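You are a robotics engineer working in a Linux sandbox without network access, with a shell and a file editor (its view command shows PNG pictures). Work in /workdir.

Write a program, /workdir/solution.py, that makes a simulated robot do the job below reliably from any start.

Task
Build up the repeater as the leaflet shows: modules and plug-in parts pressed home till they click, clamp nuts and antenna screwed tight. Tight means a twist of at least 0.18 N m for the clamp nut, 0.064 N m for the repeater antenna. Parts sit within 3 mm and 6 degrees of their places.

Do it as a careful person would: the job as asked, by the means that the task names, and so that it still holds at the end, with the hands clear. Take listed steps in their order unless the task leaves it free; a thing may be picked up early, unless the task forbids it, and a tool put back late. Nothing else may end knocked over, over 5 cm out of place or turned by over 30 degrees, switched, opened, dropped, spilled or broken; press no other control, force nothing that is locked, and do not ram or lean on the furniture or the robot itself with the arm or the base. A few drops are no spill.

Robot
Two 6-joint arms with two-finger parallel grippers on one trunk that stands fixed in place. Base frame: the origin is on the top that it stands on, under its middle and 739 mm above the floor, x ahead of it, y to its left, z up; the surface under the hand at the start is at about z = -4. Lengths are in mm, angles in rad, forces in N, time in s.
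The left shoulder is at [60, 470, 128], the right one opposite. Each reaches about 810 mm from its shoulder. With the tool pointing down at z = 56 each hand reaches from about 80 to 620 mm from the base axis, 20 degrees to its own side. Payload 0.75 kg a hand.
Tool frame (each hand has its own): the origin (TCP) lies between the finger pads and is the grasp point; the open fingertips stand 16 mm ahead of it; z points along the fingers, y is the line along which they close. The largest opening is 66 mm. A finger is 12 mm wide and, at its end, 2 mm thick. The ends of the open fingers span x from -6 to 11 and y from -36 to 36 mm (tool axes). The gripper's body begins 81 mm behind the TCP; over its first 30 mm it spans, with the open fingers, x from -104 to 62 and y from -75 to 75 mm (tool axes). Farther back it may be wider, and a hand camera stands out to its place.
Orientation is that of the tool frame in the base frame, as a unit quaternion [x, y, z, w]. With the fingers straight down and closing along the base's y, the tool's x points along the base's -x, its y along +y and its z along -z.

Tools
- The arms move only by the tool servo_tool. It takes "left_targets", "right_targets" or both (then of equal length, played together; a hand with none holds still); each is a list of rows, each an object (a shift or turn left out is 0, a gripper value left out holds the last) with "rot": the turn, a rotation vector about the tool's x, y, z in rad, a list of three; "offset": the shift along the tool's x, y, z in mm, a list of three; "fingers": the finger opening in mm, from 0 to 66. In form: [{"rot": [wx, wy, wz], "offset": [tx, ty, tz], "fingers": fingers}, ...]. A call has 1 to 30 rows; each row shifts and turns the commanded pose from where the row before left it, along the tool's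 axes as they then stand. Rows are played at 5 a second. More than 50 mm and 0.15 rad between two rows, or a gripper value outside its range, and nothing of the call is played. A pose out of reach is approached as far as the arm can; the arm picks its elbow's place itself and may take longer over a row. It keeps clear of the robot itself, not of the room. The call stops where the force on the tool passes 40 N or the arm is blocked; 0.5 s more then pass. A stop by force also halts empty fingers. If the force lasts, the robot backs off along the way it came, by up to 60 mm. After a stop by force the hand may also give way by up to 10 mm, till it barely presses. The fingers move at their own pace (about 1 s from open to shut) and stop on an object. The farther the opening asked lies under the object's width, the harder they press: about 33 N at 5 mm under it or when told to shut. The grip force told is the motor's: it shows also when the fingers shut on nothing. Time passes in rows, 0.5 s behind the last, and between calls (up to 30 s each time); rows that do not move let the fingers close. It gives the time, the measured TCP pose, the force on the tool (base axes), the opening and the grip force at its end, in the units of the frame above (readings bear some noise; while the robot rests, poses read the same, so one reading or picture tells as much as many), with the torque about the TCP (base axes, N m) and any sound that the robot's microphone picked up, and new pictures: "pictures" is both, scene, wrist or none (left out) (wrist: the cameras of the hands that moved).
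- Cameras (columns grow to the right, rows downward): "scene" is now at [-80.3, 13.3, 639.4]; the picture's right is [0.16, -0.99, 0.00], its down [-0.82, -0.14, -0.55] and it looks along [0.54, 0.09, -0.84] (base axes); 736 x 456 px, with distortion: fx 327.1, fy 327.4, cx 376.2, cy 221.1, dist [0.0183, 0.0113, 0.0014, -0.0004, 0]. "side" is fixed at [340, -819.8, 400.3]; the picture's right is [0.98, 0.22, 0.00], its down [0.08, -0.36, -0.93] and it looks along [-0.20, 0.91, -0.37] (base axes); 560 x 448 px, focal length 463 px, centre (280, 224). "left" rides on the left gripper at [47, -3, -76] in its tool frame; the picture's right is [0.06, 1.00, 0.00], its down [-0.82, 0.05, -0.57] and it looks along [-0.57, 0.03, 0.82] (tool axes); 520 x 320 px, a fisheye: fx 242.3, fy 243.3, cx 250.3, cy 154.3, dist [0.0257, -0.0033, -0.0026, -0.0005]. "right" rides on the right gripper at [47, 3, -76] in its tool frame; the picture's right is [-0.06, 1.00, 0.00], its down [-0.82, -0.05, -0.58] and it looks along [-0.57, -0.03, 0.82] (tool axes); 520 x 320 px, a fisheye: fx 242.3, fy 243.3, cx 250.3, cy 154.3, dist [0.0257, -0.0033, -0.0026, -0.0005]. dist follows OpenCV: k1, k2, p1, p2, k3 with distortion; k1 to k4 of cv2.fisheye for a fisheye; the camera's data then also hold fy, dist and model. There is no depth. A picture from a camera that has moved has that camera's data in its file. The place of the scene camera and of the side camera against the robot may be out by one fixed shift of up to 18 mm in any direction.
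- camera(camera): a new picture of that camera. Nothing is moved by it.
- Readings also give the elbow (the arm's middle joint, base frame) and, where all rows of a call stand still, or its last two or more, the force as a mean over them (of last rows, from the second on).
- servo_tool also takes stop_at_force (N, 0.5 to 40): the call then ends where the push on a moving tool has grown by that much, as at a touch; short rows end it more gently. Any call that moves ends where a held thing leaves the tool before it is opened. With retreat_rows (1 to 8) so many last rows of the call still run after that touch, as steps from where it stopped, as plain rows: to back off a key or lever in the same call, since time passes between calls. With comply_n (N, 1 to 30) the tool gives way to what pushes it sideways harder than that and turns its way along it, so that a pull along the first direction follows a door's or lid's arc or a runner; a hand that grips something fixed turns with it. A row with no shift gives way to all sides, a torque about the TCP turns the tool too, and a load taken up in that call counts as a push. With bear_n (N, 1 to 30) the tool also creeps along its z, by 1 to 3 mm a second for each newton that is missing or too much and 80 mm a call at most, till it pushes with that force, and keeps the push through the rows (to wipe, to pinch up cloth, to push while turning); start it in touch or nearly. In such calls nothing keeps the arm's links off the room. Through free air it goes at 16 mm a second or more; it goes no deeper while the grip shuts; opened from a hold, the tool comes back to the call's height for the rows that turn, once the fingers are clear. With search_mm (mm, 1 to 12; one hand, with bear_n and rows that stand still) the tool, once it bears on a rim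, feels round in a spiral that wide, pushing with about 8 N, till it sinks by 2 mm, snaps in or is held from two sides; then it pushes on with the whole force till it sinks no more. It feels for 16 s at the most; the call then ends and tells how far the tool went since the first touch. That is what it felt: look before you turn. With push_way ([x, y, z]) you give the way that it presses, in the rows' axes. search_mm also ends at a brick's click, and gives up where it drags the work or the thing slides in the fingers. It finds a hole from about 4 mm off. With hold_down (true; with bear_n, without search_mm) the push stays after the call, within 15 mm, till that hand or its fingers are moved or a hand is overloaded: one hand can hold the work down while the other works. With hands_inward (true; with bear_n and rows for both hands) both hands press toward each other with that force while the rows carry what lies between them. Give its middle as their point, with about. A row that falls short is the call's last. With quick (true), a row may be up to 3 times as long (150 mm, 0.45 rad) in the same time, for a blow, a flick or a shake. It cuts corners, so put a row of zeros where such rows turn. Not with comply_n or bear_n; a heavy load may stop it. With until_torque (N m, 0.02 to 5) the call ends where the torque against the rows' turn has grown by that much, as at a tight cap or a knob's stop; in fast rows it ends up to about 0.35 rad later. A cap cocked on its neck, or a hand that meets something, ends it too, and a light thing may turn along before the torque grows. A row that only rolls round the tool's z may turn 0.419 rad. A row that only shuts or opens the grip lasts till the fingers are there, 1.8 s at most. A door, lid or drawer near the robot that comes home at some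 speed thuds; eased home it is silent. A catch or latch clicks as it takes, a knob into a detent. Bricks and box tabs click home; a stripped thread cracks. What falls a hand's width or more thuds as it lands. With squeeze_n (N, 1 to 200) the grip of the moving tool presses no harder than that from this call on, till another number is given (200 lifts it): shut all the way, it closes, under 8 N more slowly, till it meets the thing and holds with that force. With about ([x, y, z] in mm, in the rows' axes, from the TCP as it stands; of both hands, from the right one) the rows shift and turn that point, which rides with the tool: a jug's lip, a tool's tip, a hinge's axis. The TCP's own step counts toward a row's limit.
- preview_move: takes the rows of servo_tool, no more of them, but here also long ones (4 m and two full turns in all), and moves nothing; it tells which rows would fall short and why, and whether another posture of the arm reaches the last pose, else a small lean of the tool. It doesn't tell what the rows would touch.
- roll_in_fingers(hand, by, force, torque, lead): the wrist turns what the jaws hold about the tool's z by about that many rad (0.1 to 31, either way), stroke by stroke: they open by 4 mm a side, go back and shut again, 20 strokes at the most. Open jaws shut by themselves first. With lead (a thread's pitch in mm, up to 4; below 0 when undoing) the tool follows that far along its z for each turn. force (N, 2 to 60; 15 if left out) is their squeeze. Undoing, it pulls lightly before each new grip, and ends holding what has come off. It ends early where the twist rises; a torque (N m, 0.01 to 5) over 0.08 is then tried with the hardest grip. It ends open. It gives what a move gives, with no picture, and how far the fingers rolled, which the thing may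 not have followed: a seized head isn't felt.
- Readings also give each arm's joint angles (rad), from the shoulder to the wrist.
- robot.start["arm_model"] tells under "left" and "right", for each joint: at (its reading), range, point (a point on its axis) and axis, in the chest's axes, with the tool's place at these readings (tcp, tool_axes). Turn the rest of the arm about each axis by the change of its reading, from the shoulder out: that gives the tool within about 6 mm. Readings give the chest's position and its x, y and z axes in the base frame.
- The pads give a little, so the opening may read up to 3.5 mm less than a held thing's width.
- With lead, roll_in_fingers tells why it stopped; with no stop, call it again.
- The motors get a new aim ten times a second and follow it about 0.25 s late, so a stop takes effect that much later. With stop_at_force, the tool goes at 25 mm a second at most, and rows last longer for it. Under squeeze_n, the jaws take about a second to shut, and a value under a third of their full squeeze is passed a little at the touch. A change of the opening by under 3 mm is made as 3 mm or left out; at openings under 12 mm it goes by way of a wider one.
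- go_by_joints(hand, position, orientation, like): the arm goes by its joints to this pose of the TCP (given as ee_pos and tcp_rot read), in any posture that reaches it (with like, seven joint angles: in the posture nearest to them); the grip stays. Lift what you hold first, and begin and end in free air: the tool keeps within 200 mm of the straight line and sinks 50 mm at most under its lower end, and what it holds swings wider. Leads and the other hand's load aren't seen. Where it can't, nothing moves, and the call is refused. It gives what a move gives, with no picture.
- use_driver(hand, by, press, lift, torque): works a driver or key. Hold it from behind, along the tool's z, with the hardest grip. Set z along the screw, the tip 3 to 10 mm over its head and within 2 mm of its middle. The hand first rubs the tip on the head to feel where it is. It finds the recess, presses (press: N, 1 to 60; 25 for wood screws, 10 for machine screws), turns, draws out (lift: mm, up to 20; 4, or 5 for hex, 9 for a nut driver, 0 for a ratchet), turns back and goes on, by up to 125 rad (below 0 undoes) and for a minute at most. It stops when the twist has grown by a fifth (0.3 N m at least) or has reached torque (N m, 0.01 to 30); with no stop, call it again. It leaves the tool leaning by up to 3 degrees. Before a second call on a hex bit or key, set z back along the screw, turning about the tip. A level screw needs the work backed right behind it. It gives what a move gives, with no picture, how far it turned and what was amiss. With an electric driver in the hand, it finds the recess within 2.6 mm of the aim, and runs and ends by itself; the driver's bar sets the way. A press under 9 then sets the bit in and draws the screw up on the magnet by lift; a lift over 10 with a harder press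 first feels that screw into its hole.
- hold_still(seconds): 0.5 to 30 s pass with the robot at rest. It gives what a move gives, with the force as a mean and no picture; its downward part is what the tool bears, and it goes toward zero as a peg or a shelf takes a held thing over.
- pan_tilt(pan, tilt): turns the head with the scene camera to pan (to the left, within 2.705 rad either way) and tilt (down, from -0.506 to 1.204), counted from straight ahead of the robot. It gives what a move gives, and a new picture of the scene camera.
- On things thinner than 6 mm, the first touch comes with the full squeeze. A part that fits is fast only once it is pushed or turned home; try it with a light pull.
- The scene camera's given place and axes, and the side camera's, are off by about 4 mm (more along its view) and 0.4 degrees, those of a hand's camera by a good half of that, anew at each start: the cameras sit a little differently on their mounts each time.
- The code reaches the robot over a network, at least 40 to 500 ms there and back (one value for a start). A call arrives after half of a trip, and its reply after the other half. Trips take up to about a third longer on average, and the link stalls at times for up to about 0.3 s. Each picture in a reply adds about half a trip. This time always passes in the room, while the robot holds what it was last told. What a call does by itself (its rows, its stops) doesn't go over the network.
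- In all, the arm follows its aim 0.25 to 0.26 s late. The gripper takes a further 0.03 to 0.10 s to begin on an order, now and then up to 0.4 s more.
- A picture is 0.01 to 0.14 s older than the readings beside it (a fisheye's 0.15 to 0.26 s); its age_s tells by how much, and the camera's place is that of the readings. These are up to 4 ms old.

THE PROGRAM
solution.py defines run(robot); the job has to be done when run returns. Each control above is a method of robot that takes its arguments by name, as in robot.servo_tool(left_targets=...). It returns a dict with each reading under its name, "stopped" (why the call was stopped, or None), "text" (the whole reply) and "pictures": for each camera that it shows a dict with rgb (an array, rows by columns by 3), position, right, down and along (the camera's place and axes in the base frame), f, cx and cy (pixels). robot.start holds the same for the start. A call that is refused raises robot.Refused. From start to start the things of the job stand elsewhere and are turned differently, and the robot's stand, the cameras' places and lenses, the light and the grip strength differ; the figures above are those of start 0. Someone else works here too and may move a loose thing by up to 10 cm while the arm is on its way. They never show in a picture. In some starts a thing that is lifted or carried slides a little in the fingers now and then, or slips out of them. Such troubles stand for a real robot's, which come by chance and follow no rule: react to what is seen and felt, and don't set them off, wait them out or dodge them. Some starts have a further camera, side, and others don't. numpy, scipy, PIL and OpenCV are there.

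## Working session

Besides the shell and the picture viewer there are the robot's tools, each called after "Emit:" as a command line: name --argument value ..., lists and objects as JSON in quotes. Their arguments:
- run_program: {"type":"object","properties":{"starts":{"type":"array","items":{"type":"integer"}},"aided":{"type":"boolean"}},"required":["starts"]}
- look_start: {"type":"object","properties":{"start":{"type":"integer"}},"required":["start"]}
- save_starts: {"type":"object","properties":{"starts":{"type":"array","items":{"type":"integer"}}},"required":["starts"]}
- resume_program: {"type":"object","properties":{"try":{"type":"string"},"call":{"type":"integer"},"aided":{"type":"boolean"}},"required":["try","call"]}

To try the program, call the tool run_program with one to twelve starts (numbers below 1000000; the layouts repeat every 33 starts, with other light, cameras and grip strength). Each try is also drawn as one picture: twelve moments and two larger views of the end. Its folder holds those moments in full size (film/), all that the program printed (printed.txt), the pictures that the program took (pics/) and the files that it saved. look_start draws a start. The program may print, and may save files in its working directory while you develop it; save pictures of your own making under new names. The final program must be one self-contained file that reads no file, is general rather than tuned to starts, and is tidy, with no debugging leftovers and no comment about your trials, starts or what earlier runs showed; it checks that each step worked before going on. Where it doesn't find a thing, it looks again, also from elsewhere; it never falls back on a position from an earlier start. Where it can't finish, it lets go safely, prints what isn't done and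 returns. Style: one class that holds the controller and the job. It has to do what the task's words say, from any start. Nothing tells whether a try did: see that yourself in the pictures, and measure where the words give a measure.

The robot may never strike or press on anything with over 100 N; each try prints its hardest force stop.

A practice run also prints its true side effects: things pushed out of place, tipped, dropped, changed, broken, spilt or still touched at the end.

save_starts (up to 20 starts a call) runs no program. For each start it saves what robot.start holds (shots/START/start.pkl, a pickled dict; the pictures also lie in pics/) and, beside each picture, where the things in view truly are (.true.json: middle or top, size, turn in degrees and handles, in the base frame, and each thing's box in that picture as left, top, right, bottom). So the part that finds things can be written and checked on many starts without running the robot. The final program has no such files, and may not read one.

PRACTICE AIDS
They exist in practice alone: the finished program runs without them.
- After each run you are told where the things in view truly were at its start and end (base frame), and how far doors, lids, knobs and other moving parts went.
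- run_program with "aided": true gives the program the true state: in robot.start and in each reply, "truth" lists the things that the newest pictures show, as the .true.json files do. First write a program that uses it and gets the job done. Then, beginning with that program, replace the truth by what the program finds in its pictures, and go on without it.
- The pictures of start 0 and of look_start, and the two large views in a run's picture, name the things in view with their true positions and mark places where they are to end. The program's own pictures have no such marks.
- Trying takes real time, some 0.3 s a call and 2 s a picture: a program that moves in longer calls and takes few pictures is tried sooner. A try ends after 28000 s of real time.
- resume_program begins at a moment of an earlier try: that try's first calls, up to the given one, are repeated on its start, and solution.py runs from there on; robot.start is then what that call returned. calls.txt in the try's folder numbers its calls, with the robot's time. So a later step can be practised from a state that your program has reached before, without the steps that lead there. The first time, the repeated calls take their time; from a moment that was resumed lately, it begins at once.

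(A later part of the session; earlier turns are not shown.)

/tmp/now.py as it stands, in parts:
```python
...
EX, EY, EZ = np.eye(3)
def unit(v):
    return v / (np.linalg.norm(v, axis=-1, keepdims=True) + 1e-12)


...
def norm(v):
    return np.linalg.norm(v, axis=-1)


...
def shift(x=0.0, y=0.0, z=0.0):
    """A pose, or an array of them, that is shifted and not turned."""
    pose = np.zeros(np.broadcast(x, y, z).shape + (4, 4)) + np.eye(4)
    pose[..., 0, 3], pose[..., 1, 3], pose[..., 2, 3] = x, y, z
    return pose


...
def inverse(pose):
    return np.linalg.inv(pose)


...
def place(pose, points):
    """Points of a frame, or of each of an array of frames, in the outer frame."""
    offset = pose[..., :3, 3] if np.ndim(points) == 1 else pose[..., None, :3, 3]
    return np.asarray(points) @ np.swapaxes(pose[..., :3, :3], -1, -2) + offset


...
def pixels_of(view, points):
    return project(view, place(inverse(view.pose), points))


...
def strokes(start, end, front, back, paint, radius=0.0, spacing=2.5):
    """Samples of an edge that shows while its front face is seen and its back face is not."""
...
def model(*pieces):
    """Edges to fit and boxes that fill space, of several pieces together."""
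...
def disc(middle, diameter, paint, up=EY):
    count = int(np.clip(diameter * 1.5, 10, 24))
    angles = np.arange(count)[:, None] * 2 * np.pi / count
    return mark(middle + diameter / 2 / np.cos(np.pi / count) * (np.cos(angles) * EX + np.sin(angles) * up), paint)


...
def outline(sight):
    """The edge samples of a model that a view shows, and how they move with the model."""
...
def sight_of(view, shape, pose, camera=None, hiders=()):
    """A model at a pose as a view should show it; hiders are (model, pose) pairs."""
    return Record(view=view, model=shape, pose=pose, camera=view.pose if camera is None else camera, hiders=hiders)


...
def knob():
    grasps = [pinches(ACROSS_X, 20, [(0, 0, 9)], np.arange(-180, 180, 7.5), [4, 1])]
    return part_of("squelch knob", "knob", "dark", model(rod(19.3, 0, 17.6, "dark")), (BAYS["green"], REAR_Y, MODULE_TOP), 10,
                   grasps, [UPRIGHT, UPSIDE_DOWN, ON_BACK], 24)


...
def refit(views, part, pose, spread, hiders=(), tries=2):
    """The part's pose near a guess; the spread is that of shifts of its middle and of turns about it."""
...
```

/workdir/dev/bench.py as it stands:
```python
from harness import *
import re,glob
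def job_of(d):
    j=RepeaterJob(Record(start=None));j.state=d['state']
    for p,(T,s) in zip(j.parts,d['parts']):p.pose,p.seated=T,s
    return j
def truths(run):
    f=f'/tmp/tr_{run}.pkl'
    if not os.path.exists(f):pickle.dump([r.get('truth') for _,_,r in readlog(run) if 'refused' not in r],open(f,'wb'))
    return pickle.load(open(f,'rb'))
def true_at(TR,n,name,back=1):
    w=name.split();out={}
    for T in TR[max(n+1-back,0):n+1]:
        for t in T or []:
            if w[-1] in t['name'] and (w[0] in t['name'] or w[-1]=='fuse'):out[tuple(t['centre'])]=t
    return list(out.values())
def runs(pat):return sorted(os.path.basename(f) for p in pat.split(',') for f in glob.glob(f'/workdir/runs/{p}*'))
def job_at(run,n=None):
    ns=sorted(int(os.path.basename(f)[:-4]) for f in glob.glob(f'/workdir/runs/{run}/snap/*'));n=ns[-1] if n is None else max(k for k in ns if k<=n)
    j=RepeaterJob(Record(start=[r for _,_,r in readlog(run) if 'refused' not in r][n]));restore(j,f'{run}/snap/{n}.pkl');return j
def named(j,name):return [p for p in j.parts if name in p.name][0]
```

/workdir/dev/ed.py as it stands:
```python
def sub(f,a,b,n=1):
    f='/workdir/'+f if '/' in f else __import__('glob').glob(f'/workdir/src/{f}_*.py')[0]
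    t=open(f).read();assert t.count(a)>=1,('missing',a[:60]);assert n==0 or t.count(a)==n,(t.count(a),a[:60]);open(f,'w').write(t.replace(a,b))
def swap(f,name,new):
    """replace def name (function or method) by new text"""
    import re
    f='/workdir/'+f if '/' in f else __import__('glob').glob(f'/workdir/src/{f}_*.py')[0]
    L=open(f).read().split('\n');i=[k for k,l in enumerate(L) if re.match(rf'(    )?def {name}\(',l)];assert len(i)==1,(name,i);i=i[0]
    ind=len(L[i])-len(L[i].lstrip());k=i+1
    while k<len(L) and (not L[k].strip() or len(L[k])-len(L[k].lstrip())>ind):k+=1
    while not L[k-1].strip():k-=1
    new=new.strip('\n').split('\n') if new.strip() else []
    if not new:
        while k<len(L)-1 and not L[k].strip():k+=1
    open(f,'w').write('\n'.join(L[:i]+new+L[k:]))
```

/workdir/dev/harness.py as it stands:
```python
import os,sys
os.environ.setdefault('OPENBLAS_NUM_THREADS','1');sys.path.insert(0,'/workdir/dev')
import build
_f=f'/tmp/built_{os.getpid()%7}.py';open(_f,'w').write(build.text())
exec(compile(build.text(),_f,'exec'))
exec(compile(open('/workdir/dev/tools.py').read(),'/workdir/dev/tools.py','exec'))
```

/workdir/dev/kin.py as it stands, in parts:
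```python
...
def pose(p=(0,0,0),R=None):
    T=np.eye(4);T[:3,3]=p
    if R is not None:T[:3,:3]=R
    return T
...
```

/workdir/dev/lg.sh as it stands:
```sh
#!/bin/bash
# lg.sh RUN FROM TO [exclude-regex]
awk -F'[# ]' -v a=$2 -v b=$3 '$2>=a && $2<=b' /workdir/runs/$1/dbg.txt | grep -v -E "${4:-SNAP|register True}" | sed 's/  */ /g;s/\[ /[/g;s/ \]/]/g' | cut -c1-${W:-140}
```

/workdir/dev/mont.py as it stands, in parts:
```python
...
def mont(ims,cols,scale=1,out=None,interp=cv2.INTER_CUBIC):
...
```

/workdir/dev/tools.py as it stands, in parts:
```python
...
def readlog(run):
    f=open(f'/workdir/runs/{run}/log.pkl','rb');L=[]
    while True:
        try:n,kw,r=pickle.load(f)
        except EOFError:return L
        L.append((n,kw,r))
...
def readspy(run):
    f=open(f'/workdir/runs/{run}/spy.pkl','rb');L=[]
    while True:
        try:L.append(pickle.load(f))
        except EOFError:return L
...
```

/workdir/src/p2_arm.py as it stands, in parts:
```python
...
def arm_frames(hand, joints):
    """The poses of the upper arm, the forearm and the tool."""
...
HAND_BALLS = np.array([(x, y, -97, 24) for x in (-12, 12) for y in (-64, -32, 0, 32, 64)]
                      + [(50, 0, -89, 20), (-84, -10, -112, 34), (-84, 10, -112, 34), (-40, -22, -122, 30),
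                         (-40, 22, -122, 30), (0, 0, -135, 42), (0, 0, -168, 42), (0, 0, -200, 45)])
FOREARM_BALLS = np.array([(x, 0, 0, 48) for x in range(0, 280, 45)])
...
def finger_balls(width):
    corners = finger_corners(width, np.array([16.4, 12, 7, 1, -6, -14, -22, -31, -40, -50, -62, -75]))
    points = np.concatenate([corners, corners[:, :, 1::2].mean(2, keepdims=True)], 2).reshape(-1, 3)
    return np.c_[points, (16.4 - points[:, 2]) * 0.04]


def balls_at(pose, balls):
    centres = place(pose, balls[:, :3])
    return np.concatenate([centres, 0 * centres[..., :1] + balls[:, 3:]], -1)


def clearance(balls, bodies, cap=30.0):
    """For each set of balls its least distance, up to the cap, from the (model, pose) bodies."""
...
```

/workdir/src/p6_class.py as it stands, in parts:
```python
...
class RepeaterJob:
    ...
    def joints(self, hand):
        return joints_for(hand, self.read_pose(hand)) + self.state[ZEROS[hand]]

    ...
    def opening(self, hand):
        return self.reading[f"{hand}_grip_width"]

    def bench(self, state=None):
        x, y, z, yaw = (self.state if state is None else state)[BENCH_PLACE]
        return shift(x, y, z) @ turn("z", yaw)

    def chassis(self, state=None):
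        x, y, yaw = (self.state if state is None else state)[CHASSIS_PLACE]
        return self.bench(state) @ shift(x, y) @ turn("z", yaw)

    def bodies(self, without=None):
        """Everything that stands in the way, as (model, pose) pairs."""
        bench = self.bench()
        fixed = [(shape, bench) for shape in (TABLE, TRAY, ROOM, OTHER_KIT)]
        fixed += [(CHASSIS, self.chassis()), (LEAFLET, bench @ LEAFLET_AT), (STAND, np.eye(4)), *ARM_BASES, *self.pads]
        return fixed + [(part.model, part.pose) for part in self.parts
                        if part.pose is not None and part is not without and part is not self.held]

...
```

View /workdir/v/a.png

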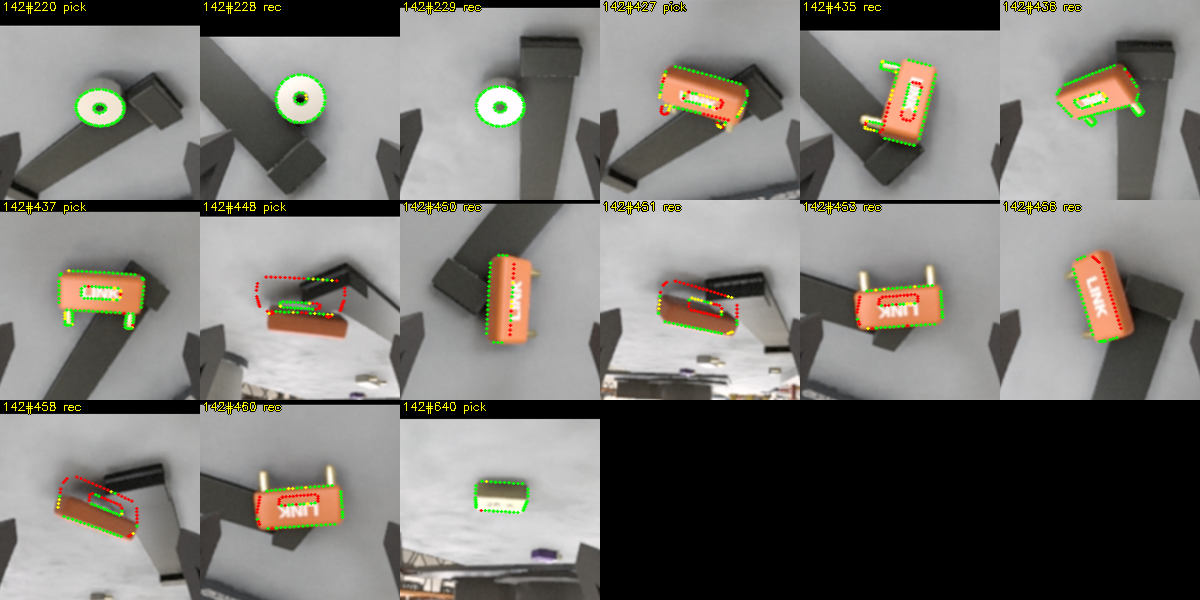

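```bash
cd /workdir/dev && cat > touch.py <<'E'
# touch.py RUN n.. : what is near the hand, and the force's line
from bench import *
run=sys.argv[1];L=[x for x in readlog(run) if 'refused' not in x[2]]
for n in map(int,sys.argv[2:]):
    j=job_at(run,n);j.reading=r=L[n][2];h='left' if 'left_targets' in L[n][1] else 'right';q=j.joints(h);up,fo,T=arm_frames(h,q)
    names=['table','tray','room','kit','chassis','leaflet','stand']+['base']*4+['pad']*len(j.pads)+[o.name for o in j.parts if o.pose is not None and o is not j.held];bodies=j.bodies()
    F=np.array(r[h+'_contact_force']);M=np.array(r[h+'_wrist_torque'])*1e3
    print(n,h,q,'at',place(inverse(j.bench()),T[:3,3]).round(),'F',F,'tool F',(F@T[:3,:3]).round(),'line',(np.cross(F,M)/(F@F)@T[:3,:3]).round(),end=' ')
    for tag,b in(('fing',balls_at(T,finger_balls(j.opening(h)))),('hand',balls_at(T,HAND_BALLS)),('fore',balls_at(fo,FOREARM_BALLS))):
        c=[clearance(b,[x]) for x in bodies];print(tag,[(names[k],round(float(c[k]),1)) for k in np.argsort(c)[:3] if c[k]<20],end=' ')
    print()
E
python touch.py 020_start142 641 642 643; cd ..; W=130 dev/lg.sh 020_start142 622 624;  W=130 dev/lg.sh 020_start136 333 352; W=130 dev/lg.sh 020_start136 541 556; W=150 dev/lg.sh 020_start157 521 640 'SNAP|register|fingers'; cd dev;  python cr.py 8 160 80+ 020_start136:orange:342:350:pick,rec 020_start157:teal:521:580 020_start157:purple:595:634
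```

```text
641 left [-1.22  0.6   1.65 -1.33  0.68  1.88] at [ 145. -235.   40.] F [-1.9 10.   4.4] tool F [ 1. -7. -9.] line [ -6. -21.  15.] fing [] hand [] fore [] 
642 left [-1.26  0.7   1.54 -1.36  0.64  1.88] at [ 171. -245.   17.] F [-2.1 13.1  8.5] tool F [ -1.  -8. -13.] line [ 3. -7.  4.] fing [('front fuse', -2.6), ('table', 0.7)] hand [('table', 11.0)] fore [] 
643 left [-1.27  0.7   1.54 -1.35  0.63  1.87] at [ 173. -246.   17.] F [0.7 8.1 7.2] tool F [ -1.  -3. -10.] line [  1. -15.   5.] fing [('front fuse', -2.5), ('table', 0.7)] hand [('table', 11.3)] fore [] 
#623 1865 inspect front fuse right 0.89 True [450. 30. 5.] [-0. -1. -0.] [0.89]
#623 1865 PLAN front fuse right w26 c7.8 g0.6 -7>-8 [180. -260. 5.]
#333 982 SLID 0.86/109 [0.2 -0.9 -3.9 -1.2 -0.2 0.2]
#337 988 fingers 56 -> 55.8 off [-0.4 0.6 -0.1] moved [0.4 0.1 -0.7] 0.0
#338 990 PLAN orange link left w44 c1.4 g0.6 -30>60 seat
#342 1009 pick 0.37/76 [-0. -3.3 0.9 -0.1 0.4 -0.2]
#342 1009 MISHAP it is not where it was
#344 1018 inspect orange link left 0.66 True [12. -170. 5.] [0. -0. 1.] [0.66]
#345 1025 inspect orange link left 0.46 True [19. -164. 6.] [0. 0. 1.] [0.34, 0.51]
#541 1592 DONE front fuse
#541 1592 BEGIN teal crystal
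#545 1609 inspect teal crystal right 0.00 True [285. 187. 6.] [0. -1. 0.] [0.0]
#548 1622 SEARCH teal crystal [222. 236. 6.] .00 .00 .90*
#549 1627 inspect teal crystal right 0.89 True [216. 226. 5.] [0. -1. -0.] [0.89]
#549 1627 NOPLAN teal crystal
#549 1627 CALL plan_drag
#549 1627 MISHAP the fingers can't get at it
#552 1644 inspect teal crystal right 0.91 True [220. 233. 6.] [0. -1. 0.] [0.91]
#552 1644 NOPLAN teal crystal
#552 1644 CALL plan_drag
#552 1644 way right [-73.4 -52.1 0.] [-0.7 0. -0.7]
#555 1656 drag [-0.1 -0.2 -0.8] [1.9 1. 4.4]
#556 1658 drag [0.8 0.5 1.9] [-5. -1.2 9.]
#521 1429 check_seat 0.95/32 [0.3 0.3 0.7 3.1 0. -0.5]
#521 1429 DONE front fuse
#521 1429 BEGIN teal crystal
#525 1448 inspect teal crystal right 0.52 True [131. -15. 6.] [-0. -1. -0.] [0.71]
#526 1453 inspect teal crystal right 0.47 True [131. -16. 6.] [-0. -1. 0.] [0.73, 0.47]
#527 1459 inspect teal crystal right 0.41 True [130. -16. 6.] [-0. -1. 0.] [0.68, 0.47, 0.26]
#529 1474 SEARCH teal crystal [131. -16. 5.] .41 .52* .45 .53
#530 1479 inspect teal crystal right 0.50 True [122. -15. 6.] [-0. -1. 0.] [0.76]
#530 1479 SEARCH teal crystal None 
#530 1479 CALL survey
#542 1538 found teal crystal None 
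#542 1538 SEARCH teal crystal None 
#542 1538 MISHAP it is not seen
#543 1547 CALL survey
#558 1618 found teal crystal [139. -17. 6.] .38 .40*
#558 1618 SEARCH teal crystal [138. -17. 5.] .42 .48* .45 .32
#561 1645 inspect teal crystal right 0.60 True [138. -16. 6.] [0. -1. 0.] [0.84]
#562 1649 inspect teal crystal right 0.61 True [136. -16. 6.] [0. -1. 0.] [0.83, 0.82]
#562 1649 PLAN teal crystal right w20 c7.3 g0.6 -22>-23 [20. -200. 6.]
#563 1654 pick 0.38/8 [0.7 -0.2 -2.6 0. 0.2 -0.]
#567 1662 SLID 0.53/52 [0.2 -2.4 11.7 1.5 0.2 0.]
#568 1667 SLID 0.46/50 [-0.1 4.1 -7.7 3. -0.2 0.]
#573 1676 PLAN teal crystal left w20 c2.2 g1.2 -38>52 seat
#577 1695 pick 0.41/40 [0.1 -0.2 3.4 -0.2 1.9 0.]
#577 1695 MISHAP it is not where it was
#579 1702 inspect teal crystal left 0.87 True [31. -204. 6.] [-0. -1. -0.] [0.87]
#579 1702 PLAN teal crystal left w20 c2.2 g1.2 -45>45 seat
#581 1712 pick 0.90/39 [0.7 -0.9 0.4 0. 0.3 -0.1]
#585 1720 grip 0.86/39 [0.3 0.5 -0.2 0.1 -0. 0.2]
#586 1727 SLID 0.72/39 [0.4 0.9 -0.5 1.2 0.2 -0.1]
#587 1729 grip 0.86/39 [-0.1 -0.1 0.6 -0.6 -0. 0.1]
#590 1735 grip 0.82/39 [-0. -0. 0.1 -0.4 -0. 0.2]
#590 1735 miss [0.1 0.4 1.9 0.3 -0.1 -0.3] [-0.3 3.1 8.4]
#591 1737 push left 13 [0.1 -0. 1.7] [-3.7 1.2 18.]
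#592 1738 servo_tool: None | heard: snap
#592 1738 push left 18 [-0.2 0.4 0.7] [-2.9 3. 23.8]
#595 1744 check_seat 0.82/35 [-0.3 0.2 1.6 2. 1.1 -0.4]
#595 1744 DONE teal crystal
#595 1744 BEGIN purple crystal
#598 1760 inspect purple crystal right 0.83 True [177. -16. 8.] [-0. -0. 1.] [0.89]
#598 1760 NOPLAN purple crystal
#598 1760 CALL plan_drag
#598 1760 way right [-115.2 33.5 0.] [-0. 0. -1.]
#600 1767 drag [0.3 3.3 4.9] [-1.9 -0.8 9.2]
#601 1768 drag [0.5 5.1 7.2] [0.5 1.6 15.5]
#603 1777 drag [1.2 -1.4 -7.4] [4.2 8.9 -2.5]
#604 1778 drag [1.5 0.7 0.4] [1.2 0.7 -6.]
#605 1781 inspect purple crystal right 0.00 True [148. -122. 6.] [0. -1. 0.] [0.0]
#608 1796 SEARCH purple crystal [172. -34. 9.] .00 .00 .84*
#609 1802 inspect purple crystal right 0.85 True [172. -40. 8.] [-0. 0. 1.] [0.85]
#609 1802 PLAN purple crystal left w20 c2.3 g0.6 -15>-15 seat
#612 1821 pick 0.39/37 [-1. -0.8 2. -0.8 0.2 8.]
#612 1821 MISHAP it is not where it was
#616 1840 inspect purple crystal right 0.82 True [172. -41. 7.] [-0. -0. 1.] [0.82]
#616 1840 PLAN purple crystal left w20 c2.9 g1.2 -15>-15 seat
#619 1859 pick 0.52/37 [-1.5 -3.4 2. -0.8 -0.1 3.8]
#623 1867 SLID 0.57/48 [0.8 0. -7.5 0.6 0.1 0.]
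#624 1873 SLID 0.70/46 [-0.1 3.5 6.2 9.2 0.1 -0.1]
#625 1876 SLID 0.62/39 [0.1 -0.9 3.4 7.2 0.2 0.1]
#628 1882 grip 0.56/39 [0.1 0.7 -0.2 1. 0.1 -0.]
#628 1882 miss [-0.5 0.5 4.9 1. -0. 0.1] [1.6 -0.8 14.1]
#633 1890 grip 0.55/39 [0. 0.7 -0.4 1.3 -0. -0.1]
#633 1890 miss [-0.6 -1.5 5. 0.2 -0.2 0.1] [3. -2.9 16.]
#638 1898 grip 0.54/39 [0.1 0.7 -0.1 1.1 0.1 -0.1]
#638 1898 miss [0.7 0.4 5.2 -0.2 -0.1 -0.1] [-3.1 2.3 13.2]
25
```

View /workdir/v/a.png

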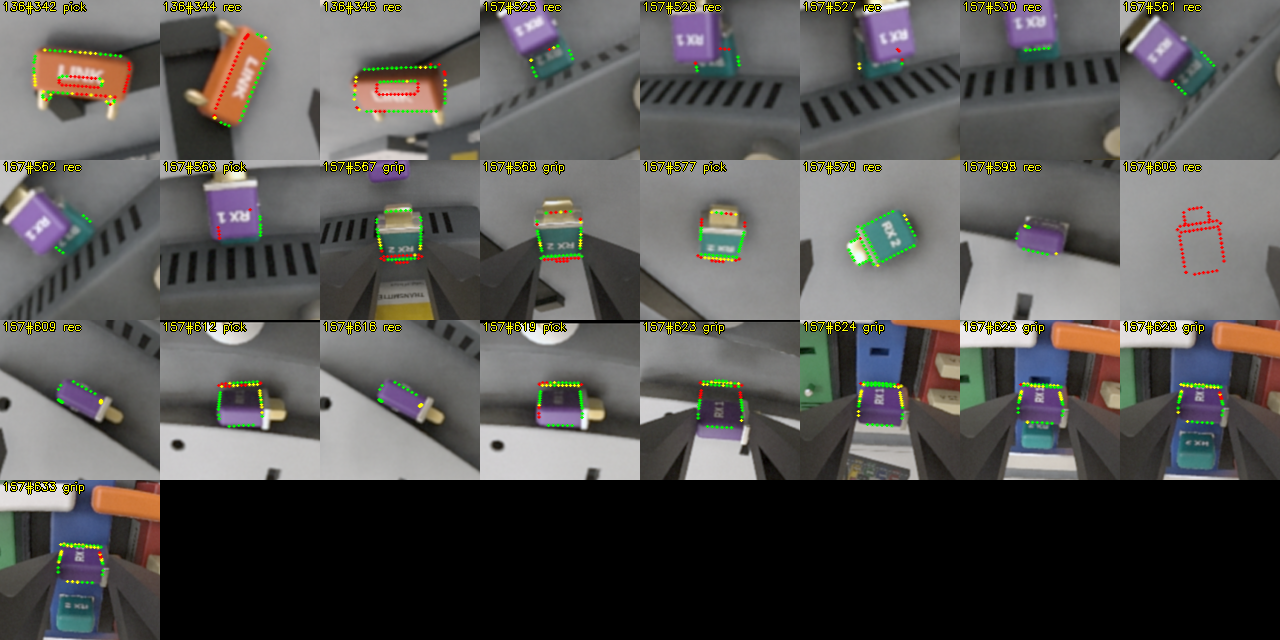

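```bash
cd /workdir; python dev/sum.py 'knob' 020_start136 020_start137 020_start139 020_start140 020_start142 020_start157 020_start160 | cut -c1-700; cd dev; python cr.py 8 160 50+ 020_start136:knob:737:775 020_start140:knob:640:720:pick,rec 020_start137:knob:0:2000:pick,rec,check_seat 020_start160:knob:0:2000:pick,rec,check_seat
```

```text
136#737 squelch knob: i91 Prw20 -22>-22 SLID4/0 SLID1/0 (-0.1,0.9 h7.5 f9) (-0.8,0.4 h7.2 f11) (1.5,-0.2 h7.4 f10) (-0.4,2.9 h2.3 f8) H13:0 H15:0 H20:0 !it does not stand in its seat i32 SEARCH i36 i31 SEARCH i38 i28 survey SEARCH i26 SEARCH i33 SEARCH i45 i32 SEARCH !it is not seen survey SEARCH i37 i32 SEARCH i60 i53 i49 SEARCH i19 SEARCH i29 !it is not seen survey SEARCH i44 i43 SEARCH i45 i42 SEARCH i33 SEARCH i28 !it is not seen survey SEARCH i31 SEARCH i24 SEARCH i32 SEARCH i40 i23 !it is not seen 718s GAVE
137#630 squelch knob: i80 Prw20 8>7 SLID2/1 (1.8,0.7 h5.0 f11) H13:5 H18:5 H23:5 H28:2 ! force on the tool passed its limit at lay_down SLID13/1 i88 Plw20 -30>-30 SLID1/0 (-0.1,1.2 h9.0 f11) (1.3,-0.1 h8.9 f14) (0.7,-0.2 h8.8 f11) (-0.5,0.8 h8.9 f12) (1.8,-1.6 h8.2 f10) (-1.3,2.2 h8.8 f13) (0.9,-2.0 h0.5 f2) H13:0 <snap> H18:-1 178s 
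139#752 squelch knob: i90 Prw20 -15>-15 (-0.3,0.5 h7.3 f11) SLID1/0 (0.4,-1.5 h8.3 f10) (-2.6,4.7 h6.6 f12) (-0.9,0.0 h9.1 f14) (-0.9,1.4 h8.6 f7) (-0.4,0.3 h8.8 f15) (0.2,-2.6 h10.2 f10) (-0.4,1.5 h8.6 f15) (-0.6,-2.9 h10.3 f15) (-1.9,2.8 h4.5 f2) H13:4 H18:4 H23:1 ! force on the tool passed its limit at lay_down SLID11/8 i84 Plw20 -0>0 SLID0/3 (-0.5,0.1 h9.2 f12) SLID2/7 (0.6,-2.4 h10.6 f17) SLID0/1 (-0.2,1.3 h1.6 f4) <snap> H13:-1 196s 
140#644 squelch knob: i88 Plw20 -0>0 set-2 SLID1/7 SLID1/1 (0.8,0.2 h10.4 f14) (1.2,-2.3 h10.4 f20) (1.6,0.2 h10.6 f21) (1.1,-2.6 h9.3 f20) (1.5,0.2 h10.5 f16) (1.7,-2.2 h10.1 f20) (2.0,1.2 h9.3 f16) SLID1/0 (2.2,-1.6 h9.8 f20) (2.6,1.0 h9.7 f19) (2.3,-1.8 h10.3 f21) (2.9,-0.2 h10.8 f20) (2.6,1.9 h9.3 f17) SLID0/1 (3.2,-0.8 h9.7 f15) SLID0/1 (1.5,0.6 h9.5 f18) !it does not go in lay_down i87 Plw20 -23>-22 (-0.5,-0.8 h8.4 f18) (0.1,-0.7 h8.2 f18) (1.0,0.3 h8.2 f11) (0.1,1.3 h8.1 f16) (2.1,-3.9 h8.4 f18) (0.9,-2.1 h8.0 f17) (0.5,-0.2 h8.4 f16) (2.6,1.6 h8.2 f14) (1.9,1.5 h8.2 f11) (0.9,-0.3 h8.1 f11) (2.3,-3.8 h8.2 f17) (2.7,1.2 h8.1 f16) (2.9,-3.8 h8.3 f15) (1.4,-0.3 h8.2 f17) !it does not go
142#786 squelch knob: i88 Prw20 -15>-15 set-2 SLID1/11 !out of reach lay_down i52 i53 i43 SEARCH i60 i52 i48 SEARCH i11 survey SEARCH i41 i34 SEARCH i40 i33 SEARCH i38 i31 SEARCH i36 !it is not seen survey SEARCH !it is not seen survey SEARCH i34 SEARCH i33 SEARCH !it is not seen survey SEARCH i39 i33 SEARCH i27 SEARCH !it is not seen 518s GAVE
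157#770 squelch knob: i86 Prw20 -15>-15 (0.2,0.0 h7.8 f14) (-1.2,0.7 h1.4 f4) H13:-0 H15:-0 <snap> H20:-1 58s 
160#686 squelch knob: i0 SEARCH i22 SEARCH i33 survey SEARCH i20 SEARCH i34 SEARCH !it is not seen survey SEARCH i48 i35 SEARCH i32 SEARCH !it is not seen survey SEARCH i30 SEARCH i34 SEARCH i35 SEARCH i32 !it is not seen survey SEARCH i82 i80 i76 Prw20 -46>45 (-0.1,1.3 h1.7 f4) H13:-2 H15:-2 H20:-2 <snap> H25:-3 477s 
35
```

View /workdir/v/a.png

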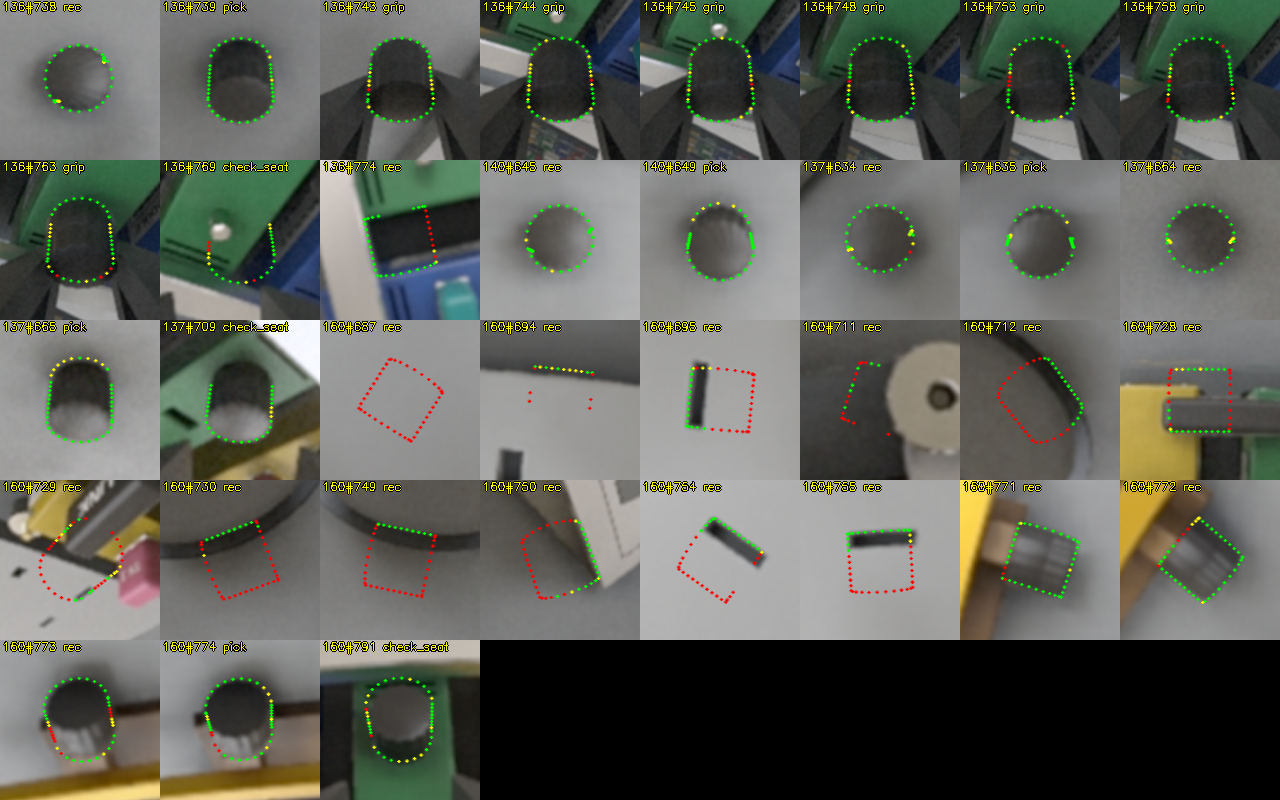

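```bash
cd /workdir/dev; cat bA.py bB.py bV.py; cat > e2.py <<'E'
from ed import *
swap('p3','rod','''
def rod(diameter, foot, top, paint, x=0.0, y=0.0, taper=0.0):
    """An upright cylinder, narrower by the taper at its top."""
    low, high, radius = np.array([x, y, foot]), np.array([x, y, top]), diameter / 2
    sides = np.vstack([strokes(a, b, 0 * EX, 0 * EX, paint, radius, 2) for a, b in ((low, high), (high, low))])
    sides[:, 12] -= taper / 2 * (sides[:, 2] - foot) / (top - foot)
    edges = [sides]
    for end, width, facing in ((high, diameter - taper, 1), (low, diameter, -1)):
        near = disc(end, width, paint, facing * EY).edges
        near[:, 9:12] = unit(near[:, :3] - end)
        far = np.c_[near[:, :3], -near[:, 3:6], near[:, 9:12], near[:, 6:9], near[:, 12:]]
        edges += [near, far]
    half = np.array([radius, radius, 0])
    return Record(edges=np.vstack(edges), boxes=[np.array([low - half, high + half])])
''')
E
python e2.py; cat > t32.py <<'E'
from bench import *
D=[]
for run in runs('020'):
    miss={int(m[1]):np.array(m[2].split(),float) for m in re.finditer(r'#(\d+) \d+ miss \[([^\]]*)\]',open(f'/workdir/runs/{run}/dbg.txt').read())}
    k=0
    for tag,n,d in readspy(run):
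        if tag=='pick':k=0
        if tag=='grip' and 'knob' in d['name'] and n in miss:
            k+=1
            if k<=2 and miss[n][2]>4.8:D.append((run,n,fat(d['view']),d['out'],d['tool'],miss[n]))
p=knob()
for db,dt,h in((19.3,19.3,17.6),(20,18.4,18),(20,19,18),(20,20,18),(20.3,18.4,18),(20.3,19,18),(20.3,19,17.5),(20.3,19,18.5),(20.6,19,18)):
    p.model=model(rod(db,0,h,'dark',taper=db-dt));o=[]
    for run,n,v,T,tool,m in D:
        sp=np.kron(np.eye(2),tool[:3,:3])*[4,1,4,.012,.03,.012];r=refit([v],p,T,sp);r=refit([v],p,r.pose,sp,tries=0)
        o.append((m[2]+(r.pose-T)[2,3],r.share))
    o=np.array(o);print(db,dt,h,o.mean(0).round(3),o[:,0].std().round(2),o[:,0].round(1))
E
python t32.py
```

```text
# bA.py RUNPAT [regex]: re-run inspect's recognise
from bench import *
S={};t0=time.time()
for run in runs(sys.argv[1]):
    TR=truths(run)
    for tag,n,d in readspy(run):
        if tag=='rec' and re.search((sys.argv+[''])[2],d['name']):
            j=job_of(d);p=[p for p in j.parts if p.name==d['name']][0];v=fat(d['view'])
            r=recognise([v],p,d['feet'],d['reach'],j.hiders(p),d['guesses']);c=place(r.pose,p.middle)
            e=min([norm(c-t['centre']) for t in true_at(TR,n,p.name)]+[99 if p.kind not in('nut','antenna') else 0])
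            col=credit(v,p,r.pose,j.hiders(p))
            if e>25 or r.belief<.7:print(f'{run[9:]}#{n} {p.name} {r.belief:.2f} err {e:.0f} col {col:.2f}',r.pose[2,:3].round(1))
            if e<=25:S.setdefault(p.kind+p.paint*(p.kind=='link'),[]).append(r.belief)
for k,s in S.items():print(k,len(s),np.percentile(s,[0,10,50]),end='; ')
print(time.time()-t0)
# bB.py RUNPAT : re-run the first search
from bench import *
import harness
c0=recognise;tried={}
def rec(views,part,*a):
    r=c0(views,part,*a);tried.setdefault(part.name,[]).append(r);return r
harness.recognise=rec
for run in runs(sys.argv[1]):
    TR=truths(run);tag,n,d=[e for e in readspy(run) if e[0]=='search'][0];j=job_of(d);tried.clear();t0=time.process_time()
    j.search(j.parts,[fat(v) for v in d['views']]);out=[]
    for p in j.parts:
        T=true_at(TR,n,p.name,99);R=tried.get(p.name,[]);err=lambda P:min([norm(place(P,p.middle)-t['centre']) for t in T] or [0])
        k=[i for i,r in enumerate(R) if r.pose is p.pose]
        if p.pose is None or err(p.pose)>25:out.append(f'MISS {p.name} '+' '.join(f'{r.belief:.2f}'[1:]+'*'*(r.pose is p.pose)+'T'*int(err(r.pose)<25) for r in R))
        elif k[0]>5 or R[k[0]].belief<.72:out.append(f'{p.name} #{k[0]} {R[k[0]].belief:.2f}')
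    print(run,f'{time.process_time()-t0:.0f}s',' | '.join(out),flush=True)
# bV.py cols size RUN:n,n : re-run recognise and draw
from bench import *
ims=[]
for a in sys.argv[3:]:
    run,ns=a.split(':');run=runs('*'+run)[-1] if '_' not in run else run
    for tag,n,d in readspy(run):
        if tag=='rec' and str(n) in ns.split(','):
            j=job_of(d);p=[p for p in j.parts if p.name==d['name']][0];v=fat(d['view'])
            r=recognise([v],p,d['feet'],d['reach'],j.hiders(p),d['guesses'])
            ims.append(draw([sight_of(v,p.model,r.pose,hiders=j.hiders(p))],3 if p.size.max()<60 else 1.5,int(sys.argv[2]),text=f'{run[9:]}#{n} {r.belief:.2f} {place(inverse(j.bench())@r.pose,p.middle).round()}'))
mont(ims,int(sys.argv[1]),1,'/workdir/v/a.png')
19.3 19.3 17.6 [9.2 0.7] 2.05 [ 7.4  7.3  5.   9.   8.8  7.3  9.  10.2 10.7 10.8 13.6  8.   7.8  9.3 11.8 11.3]
20 18.4 18 [9.37 0.69] 2.95 [ 6.4  7.   4.3  7.8  7.9  6.2  9.8 10.9 10.8 13.5 14.8  7.5  7.3 12.2 13.4 10.1]
20 19 18 [8.27 0.69] 2.5 [ 6.   6.3  2.9  7.6  7.5  5.9  9.5  9.4 10.7 11.1 13.   7.   6.7  9.8 11.3  7.5]
20 20 18 [6.64 0.7 ] 1.95 [ 5.4  5.2  1.9  7.2  7.1  4.8  7.7  6.9  7.5  7.6 10.9  5.7  5.5  6.   7.5  9.2]
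20.3 18.4 18 [9.15 0.68] 2.93 [ 6.6  6.8  4.   7.7  7.5  5.8  9.4 10.8 10.5 13.3 14.   7.2  7.  12.1 13.7 10.1]
20.3 19 18 [8.15 0.69] 2.59 [ 5.7  6.2  2.3  7.3  7.1  5.5  9.4  8.9 10.  11.1 12.7  6.7  6.5  9.8 11.2  9.9]
20.3 19 17.5 [9.07 0.69] 2.42 [ 7.4  7.2  2.9  8.4  8.1  6.9 10.1  9.9 10.4 11.7 13.2  7.9  7.6 10.3 11.8 11. ]
20.3 19 18.5 [7.4  0.69] 2.78 [ 4.6  5.   1.6  6.8  6.2  4.3  8.6  8.7  9.9 10.6 12.1  5.6  5.5  9.3 10.5  9.2]
20.6 19 18 [8.04 0.68] 2.69 [ 6.   6.   1.7  7.3  6.9  5.1  9.6  9.3 10.3 11.  12.4  6.5  6.2  9.7 11.2  9.4]
```

```bash
cd /workdir/dev; cat > t33.py <<'E'
from bench import *
for run in runs('020_start13,020_start140,020_start157'):
    miss={int(m[1]):np.array(m[2].split(),float) for m in re.finditer(r'#(\d+) \d+ miss \[([^\]]*)\]',open(f'/workdir/runs/{run}/dbg.txt').read())};TR=truths(run);k=0
    for tag,n,d in readspy(run):
        if tag=='pick':k=0
        if tag=='grip' and 'knob' in d['name'] and n in miss:
            k+=1;a,b=true_at(TR,n,'squelch knob'),true_at(TR,n,'control module',30);j=job_of(d)
            if a and b and (k<4 or miss[n][2]<5):
                e=(np.array(a[0]['centre'])-b[0]['centre'])@j.chassis()[:3,:3]-(0,14,34);ray=unit(d['out'][:3,3]-d['view']['pose'][:3,3])@j.chassis()[:3,:3]
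                print(run[9:],n,miss[n][:5],'true',e.round(1),a[0]['size'],'ray',ray.round(1))
print(a)
E
python t33.py
```

```text
136 748 [-0.1  0.9  7.5  0.8  0. ] true [ 2.1 -2.1  9. ] [20.0, 20.0, 18.0] ray [-0.3  0.6 -0.7]
136 753 [-0.8  0.4  7.2 -0.1  0.4] true [ 1.1 -2.  10. ] [20.0, 20.0, 18.0] ray [-0.3  0.6 -0.7]
136 758 [ 1.5 -0.2  7.4  0.8  0.5] true [ 3.  -3.2 10. ] [20.0, 20.0, 18.0] ray [-0.3  0.6 -0.7]
136 763 [-0.4  2.9  2.3  0.2  0.4] true [ 3.  -3.2 10. ] [20.0, 20.0, 18.0] ray [-0.3  0.6 -0.7]
137 645 [ 1.8  0.7  5.  -0.1  0.1] true [ 0.9  3.  10. ] [20.0, 20.0, 18.0] ray [ 0.1 -0.3 -1. ]
137 674 [-0.1  1.2  9.  -0.1 -0.9] true [-2.1  3.1 10. ] [20.0, 20.0, 18.0] ray [ 0.6 -0.5 -0.6]
137 679 [ 1.3 -0.1  8.9 -0.2 -0.5] true [-1.1  2.1 10. ] [20.0, 20.0, 18.0] ray [ 0.6 -0.6 -0.6]
137 684 [ 0.7 -0.2  8.8 -0.  -0.8] true [-1.2  1.1 10. ] [20.0, 20.0, 18.0] ray [ 0.6 -0.6 -0.6]
137 704 [ 0.9 -2.   0.5 -0.1 -0. ] true [-0.3 -1.   2. ] [20.0, 20.0, 18.0] ray [ 0.6 -0.6 -0.6]
139 766 [-0.3  0.5  7.3  0.2  0.1] true [ 1.5 -2.  10. ] [20.0, 20.0, 18.0] ray [-0.3  0.5 -0.8]
139 771 [ 0.4 -1.5  8.3  0.3  0.1] true [ 1.4 -3.  10. ] [20.0, 20.0, 18.0] ray [-0.3  0.5 -0.8]
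139 776 [-2.6  4.7  6.6  0.7  0.8] true [-1.3  4.1  9. ] [20.0, 20.0, 18.0] ray [-0.3  0.5 -0.8]
139 811 [-1.9  2.8  4.5 -0.   0.2] true [-0.4  2.   7. ] [20.0, 20.0, 18.0] ray [-0.3  0.5 -0.8]
139 840 [-0.5  0.1  9.2  0.1 -0.1] true [ 0.5 -1.  11. ] [20.0, 20.0, 18.0] ray [-0.   0.4 -0.9]
139 845 [ 0.6 -2.4 10.6 -6.4 -0.6] true [ 1.4 -3.  11. ] [20.0, 20.0, 18.0] ray [-0.   0.4 -0.9]
139 850 [-0.2  1.3  1.6  1.1  0.4] true [ 0.5 -0.   2. ] [20.0, 20.0, 18.0] ray [-0.   0.5 -0.9]
140 661 [ 0.8  0.2 10.4 -0.2 -0.6] true [ 1.1 -0.  11. ] [20.0, 20.0, 18.0] ray [-0.   0.3 -0.9]
140 666 [ 1.2 -2.3 10.4  0.2 -0. ] true [ 1. -2. 11.] [20.0, 20.0, 18.0] ray [-0.   0.3 -0.9]
140 671 [ 1.6  0.2 10.6  0.  -0.6] true [ 2.1 -0.1 11. ] [20.0, 20.0, 18.0] ray [-0.   0.3 -0.9]
140 747 [-0.5 -0.8  8.4 -0.5 -0.5] true [-0.7  2.1 10. ] [20.0, 20.0, 18.0] ray [ 0.  -0.7 -0.7]
140 752 [ 0.1 -0.7  8.2 -0.1 -0.1] true [ 0.2  1.  10. ] [20.0, 20.0, 18.0] ray [ 0.  -0.7 -0.7]
140 757 [ 1.   0.3  8.2  0.3 -0.5] true [ 1.4  2.9 10. ] [20.0, 20.0, 18.0] ray [ 0.  -0.7 -0.7]
140 838 [ 1.7 -0.3  9.2  5.5 -0.2] true [ 2.  -1.1 10. ] [20.0, 20.0, 18.0] ray [-0.   0.4 -0.9]
140 843 [ 1.3 -0.4 10.6 -0.1 -0. ] true [ 2.1 -0.1 11. ] [20.0, 20.0, 18.0] ray [-0.   0.3 -0.9]
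140 848 [ 0.1  1.3  3.9 -0.2 -0.2] true [0.2 1.  5. ] [20.0, 20.0, 18.0] ray [-0.   0.3 -0.9]
157 782 [ 0.2  0.   7.8 -0.1  0.2] true [ 1.5 -0.7 10. ] [20.0, 20.0, 18.0] ray [-0.5  0.3 -0.8]
157 787 [-1.2  0.7  1.4 -0.   0.1] true [-0.5 -1.   2. ] [20.0, 20.0, 18.0] ray [-0.5  0.3 -0.8]
[{'name': 'squelch knob', 'centre': [389.0, 40.0, 75.0], 'size': [20.0, 20.0, 18.0], 'yaw': 18.0, 'tilt': 1, 'foot_top_z': [66.0, 84.0]}]
```

```bash
cd /workdir/dev; cat > t32.py <<'E'
from bench import *
D=[]
for run in runs('020_start13,020_start140,020_start157,020_start160'):
    miss={int(m[1]):np.array(m[2].split(),float) for m in re.finditer(r'#(\d+) \d+ miss \[([^\]]*)\]',open(f'/workdir/runs/{run}/dbg.txt').read())};TR=truths(run);k=0
    for tag,n,d in readspy(run):
        if tag=='pick':k=0
        if tag=='grip' and 'knob' in d['name'] and n in miss:
            k+=1;a,b=true_at(TR,n,'squelch knob'),true_at(TR,n,'control module',30);j=job_of(d)
            if a and b and (k<2 or miss[n][2]<5):
                h=a[0]['centre'][2]-b[0]['centre'][2]-34;h=10.2 if h>8.5 else h;ray=unit(place(d['out'],9*EZ)-d['view']['pose'][:3,3]);T=shift(*ray*(h-miss[n][2])/ray[2])@d['out']
                D.append((run,n,fat(d['view']),T,d['tool'],d['grip'],d['expected']))
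pickle.dump(D,open('/tmp/knob.pkl','wb'))
p=knob();ims=[]
for db,dt,h in((19.3,19.3,17.6),(18.7,18.7,17.6),(19.4,17.8,17.6),(19.4,17.8,17),(19.4,17,17.6),(19.7,17.4,17.6),(19,18,17.6),(19.4,18.4,17),(19.4,18.4,16.4)):
    p.model=model(rod(db,0,h,'dark',taper=db-dt));o=[]
    for run,n,v,T,tool,*_ in D:
        sp=np.kron(np.eye(2),tool[:3,:3])*[4,1,4,.012,.02,.012];r=refit([v],p,T,sp,tries=0)
        o.append(((r.pose-T)[:3,3]@unit(T[:3,3]-v.pose[:3,3]),r.share))
    o=np.array(o);print(db,dt,h,o.mean(0).round(3).tolist(),o[:,0].std().round(2),o[:,0].round(1))
p.model=model(rod(20,0,18,'dark'))
for run,n,v,T,*_ in D:
    px=pixels_of(v,place(T,9*EZ)[None])[0];sc=2.6;M=np.array([[sc,0,130-sc*px[0]],[0,sc,130-sc*px[1]]]);im=cv2.warpAffine(v.rgb,M,(260,260),flags=cv2.INTER_CUBIC);im=(255*(np.clip(im[...,::-1]*1.6,0,255)/255)**.6).astype(np.uint8).copy()
    for q in outline(sight_of(v,p.model,T)).pixels@M[:,:2].T+M[:,2]:cv2.circle(im,(int(q[0]*4),int(q[1]*4)),4,(0,0,255),-1,cv2.LINE_AA,2)
    ims.append(im)
mont(ims[:10],5,1,'/workdir/v/a.png')
E
python t32.py
```

```text
19.3 19.3 17.6 [1.631, 0.688] 2.07 [ 4.1  4.7  5.3  2.2  2.6  3.7  1.8  0.4  0.1 -0.9  3.2  0.8  0.3 -0.8  0.3 -1.8]
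18.7 18.7 17.6 [-0.084, 0.681] 1.98 [ 2.6  3.1  3.   0.7  1.2  1.7 -0.3 -1.5 -1.7 -3.1  1.3 -1.7 -1.8 -2.6 -1.4 -0.8]
19.4 17.8 17.6 [-0.82, 0.654] 2.7 [ 3.   2.   2.7  1.3  1.4  2.3 -1.7 -2.5 -3.6 -5.5  1.2 -4.3 -4.1 -2.3 -1.8 -1.2]
19.4 17.8 17 [-1.722, 0.67] 2.47 [ 1.4  2.   1.9 -0.8 -0.2  0.7 -2.6 -3.5 -3.7 -6.3 -0.5 -5.  -4.7 -0.9 -3.  -2.1]
19.4 17 17.6 [-1.671, 0.622] 2.89 [ 2.4  1.5  0.7  0.8  1.2  1.2 -2.7 -3.1 -4.2 -6.8  0.2 -5.8 -6.  -0.7 -3.1 -2.5]
19.7 17.4 17.6 [-0.984, 0.633] 2.72 [ 3.  -0.8  2.1  1.6  1.4  2.2 -2.  -2.4 -3.6 -6.   1.1 -4.6 -4.9  0.3 -2.1 -1.3]
19 18 17.6 [-0.805, 0.665] 2.55 [ 2.6  3.2  2.5  1.1  1.1  1.7 -1.9 -2.4 -3.2 -5.   0.8 -3.9 -4.2 -1.8 -1.9 -1.3]
19.4 18.4 17 [-0.732, 0.695] 2.06 [ 2.   2.2  3.1 -0.  -0.2  1.  -1.3 -2.3 -2.6 -4.3 -0.  -3.1 -3.2 -0.3 -2.  -0.8]
19.4 18.4 16.4 [-1.784, 0.697] 1.84 [ 0.1  1.2  2.1 -1.4 -1.4 -0.5 -2.3 -2.8 -3.3 -5.  -1.4 -3.7 -3.8 -1.4 -3.5 -1.4]
```

View /workdir/v/a.png

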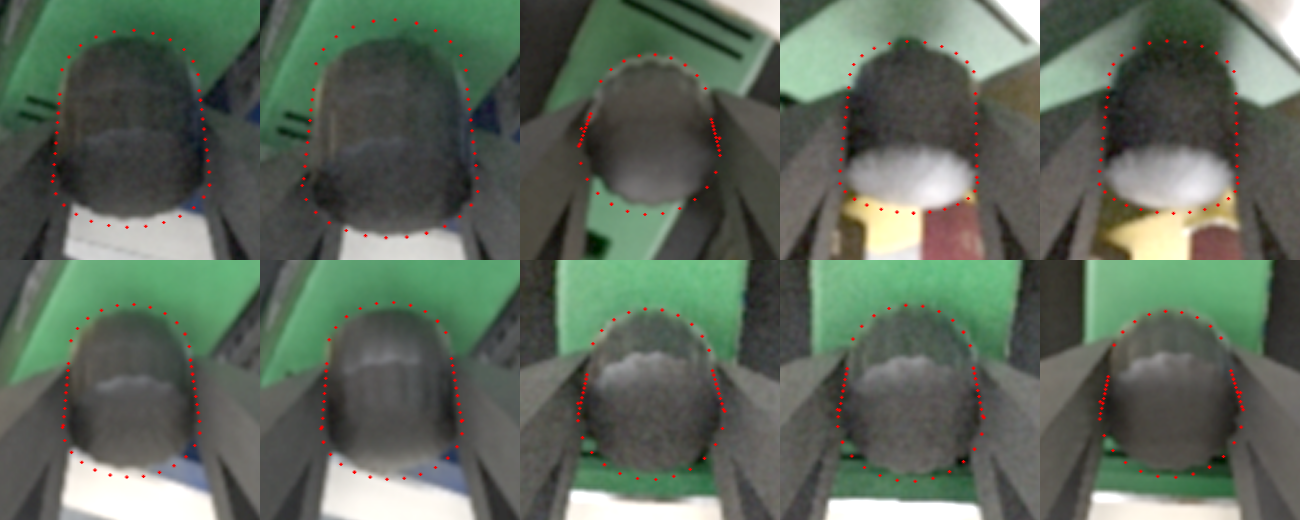

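```bash
cd /workdir/dev; cat > t34.py <<'E'
import sys,re,glob,numpy as np,collections
S=collections.defaultdict(list)
for f in sorted(glob.glob(f'/workdir/runs/{sys.argv[1]}*/dbg.txt')):
    cur=[];snap=0
    for l in open(f):
        s=l.split(' ',2)[-1].strip();v=[float(x) for x in re.findall(r'-?\d+\.?\d*',s)]
        if s.startswith('BEGIN'):kind=s.split()[-1]
        if 'heard' in s:snap=1
        if s.startswith(('push','press')):cur.append(f'{"pH"[s[1]=="u"]}{v[0]:.0f}/{np.linalg.norm(v[4:7]):.0f}'+'*'*snap);snap=0
        if 'MISHAP' in s and 'force' in s:cur.append('STOP')
        if s.startswith(('DONE','GAVE')):
            if cur:S[kind].append(' '.join(cur[-9 if kind in('fuse','knob') else -1:]))
            cur=[];snap=0
for k,v in S.items():print(k,'|'.join(v))
E
python t34.py 020
```

```text
module p20/16*|p20/25*|p18/22*|p18/18*|p18/20*|p18/19*|p20/31*|p18/16*|p20/31*|p18/21*|p18/14*|p17/17*|p18/15*|p16/12*|p20/19*|p18/16*|p18/19*|p20/28*|p18/19*|p18/16*|p15/19*|p16/18*|p18/24*|p20/19*|p18/18*|p18/18*|p21/23*|p18/17*|p17/17*|p20/27*|p18/17*
link H18/24*|H25/29*|H18/23*|H13/16*|H18/23*|H15/17*|H18/26*|H20/22*|H18/20*|H18/19*|H18/22*|H20/22*|H13/17*|H18/20*|H18/25*|H18/25*|p13/16*|H18/22*|H13/16*|H13/16*|H23/27*
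fuse H13/16 H18/19 H20/20 H22/24*|STOP H13/18 H18/27 H23/32 p6/4 p8/7 p10/11 p15/20 p20/25*|H13/9 H18/26 H23/28*|H13/13 H18/17 H23/16 H28/34 p6/4 p8/8 p13/15 p18/20*|H13/11 H18/15 H23/21 H28/35 p6/7 p8/10 p13/16 p18/17*|H13/13 H18/13 H23/18 H25/30 p6/9 p8/12 p13/15*|H13/11 H18/16 H23/29 p6/9 p8/12 p13/17 p18/19*|H13/12 H18/17*|H13/12 H18/20 H23/27*|H13/16 H15/18 H17/21 H22/27 H27/32 p6/5 p8/17 p13/18 p18/21*|H13/10 H18/15 H20/29 p6/8 p8/9 p13/14 p18/17*|H13/15 H18/21 H23/23*|H13/16 H18/25 H23/25*|H13/17 H18/26 H23/31 p6/7 p8/12 p13/19 p18/23*
crystal H23/31*|H23/30*|H18/29*|H23/30*|H18/22*|H18/20*|H18/25*|H23/28*|H13/12*|H18/23*|H18/20*|H23/31*|H18/24*|H23/30*|H18/24*|H18/23*|H13/14*|H18/22*|H13/13*|H18/27*|H18/24*|H18/25*|H23/34|H23/21*|H18/23*|H23/27*|H18/23*|H13/17*
knob H13/18 H15/25 H20/31|H13/21 H18/14 H23/19 H28/16 STOP H13/14 H18/24*|H13/13 H18/20 H23/26 STOP H13/14*|H13/16 H18/22 H23/24*|H13/14 H15/14 H20/22*|H13/14 H15/19 H20/25 H25/30*
key H23/26*|H15/22*|H20/24*|H23/14*|H20/22*|H18/11*|H25/31*
```

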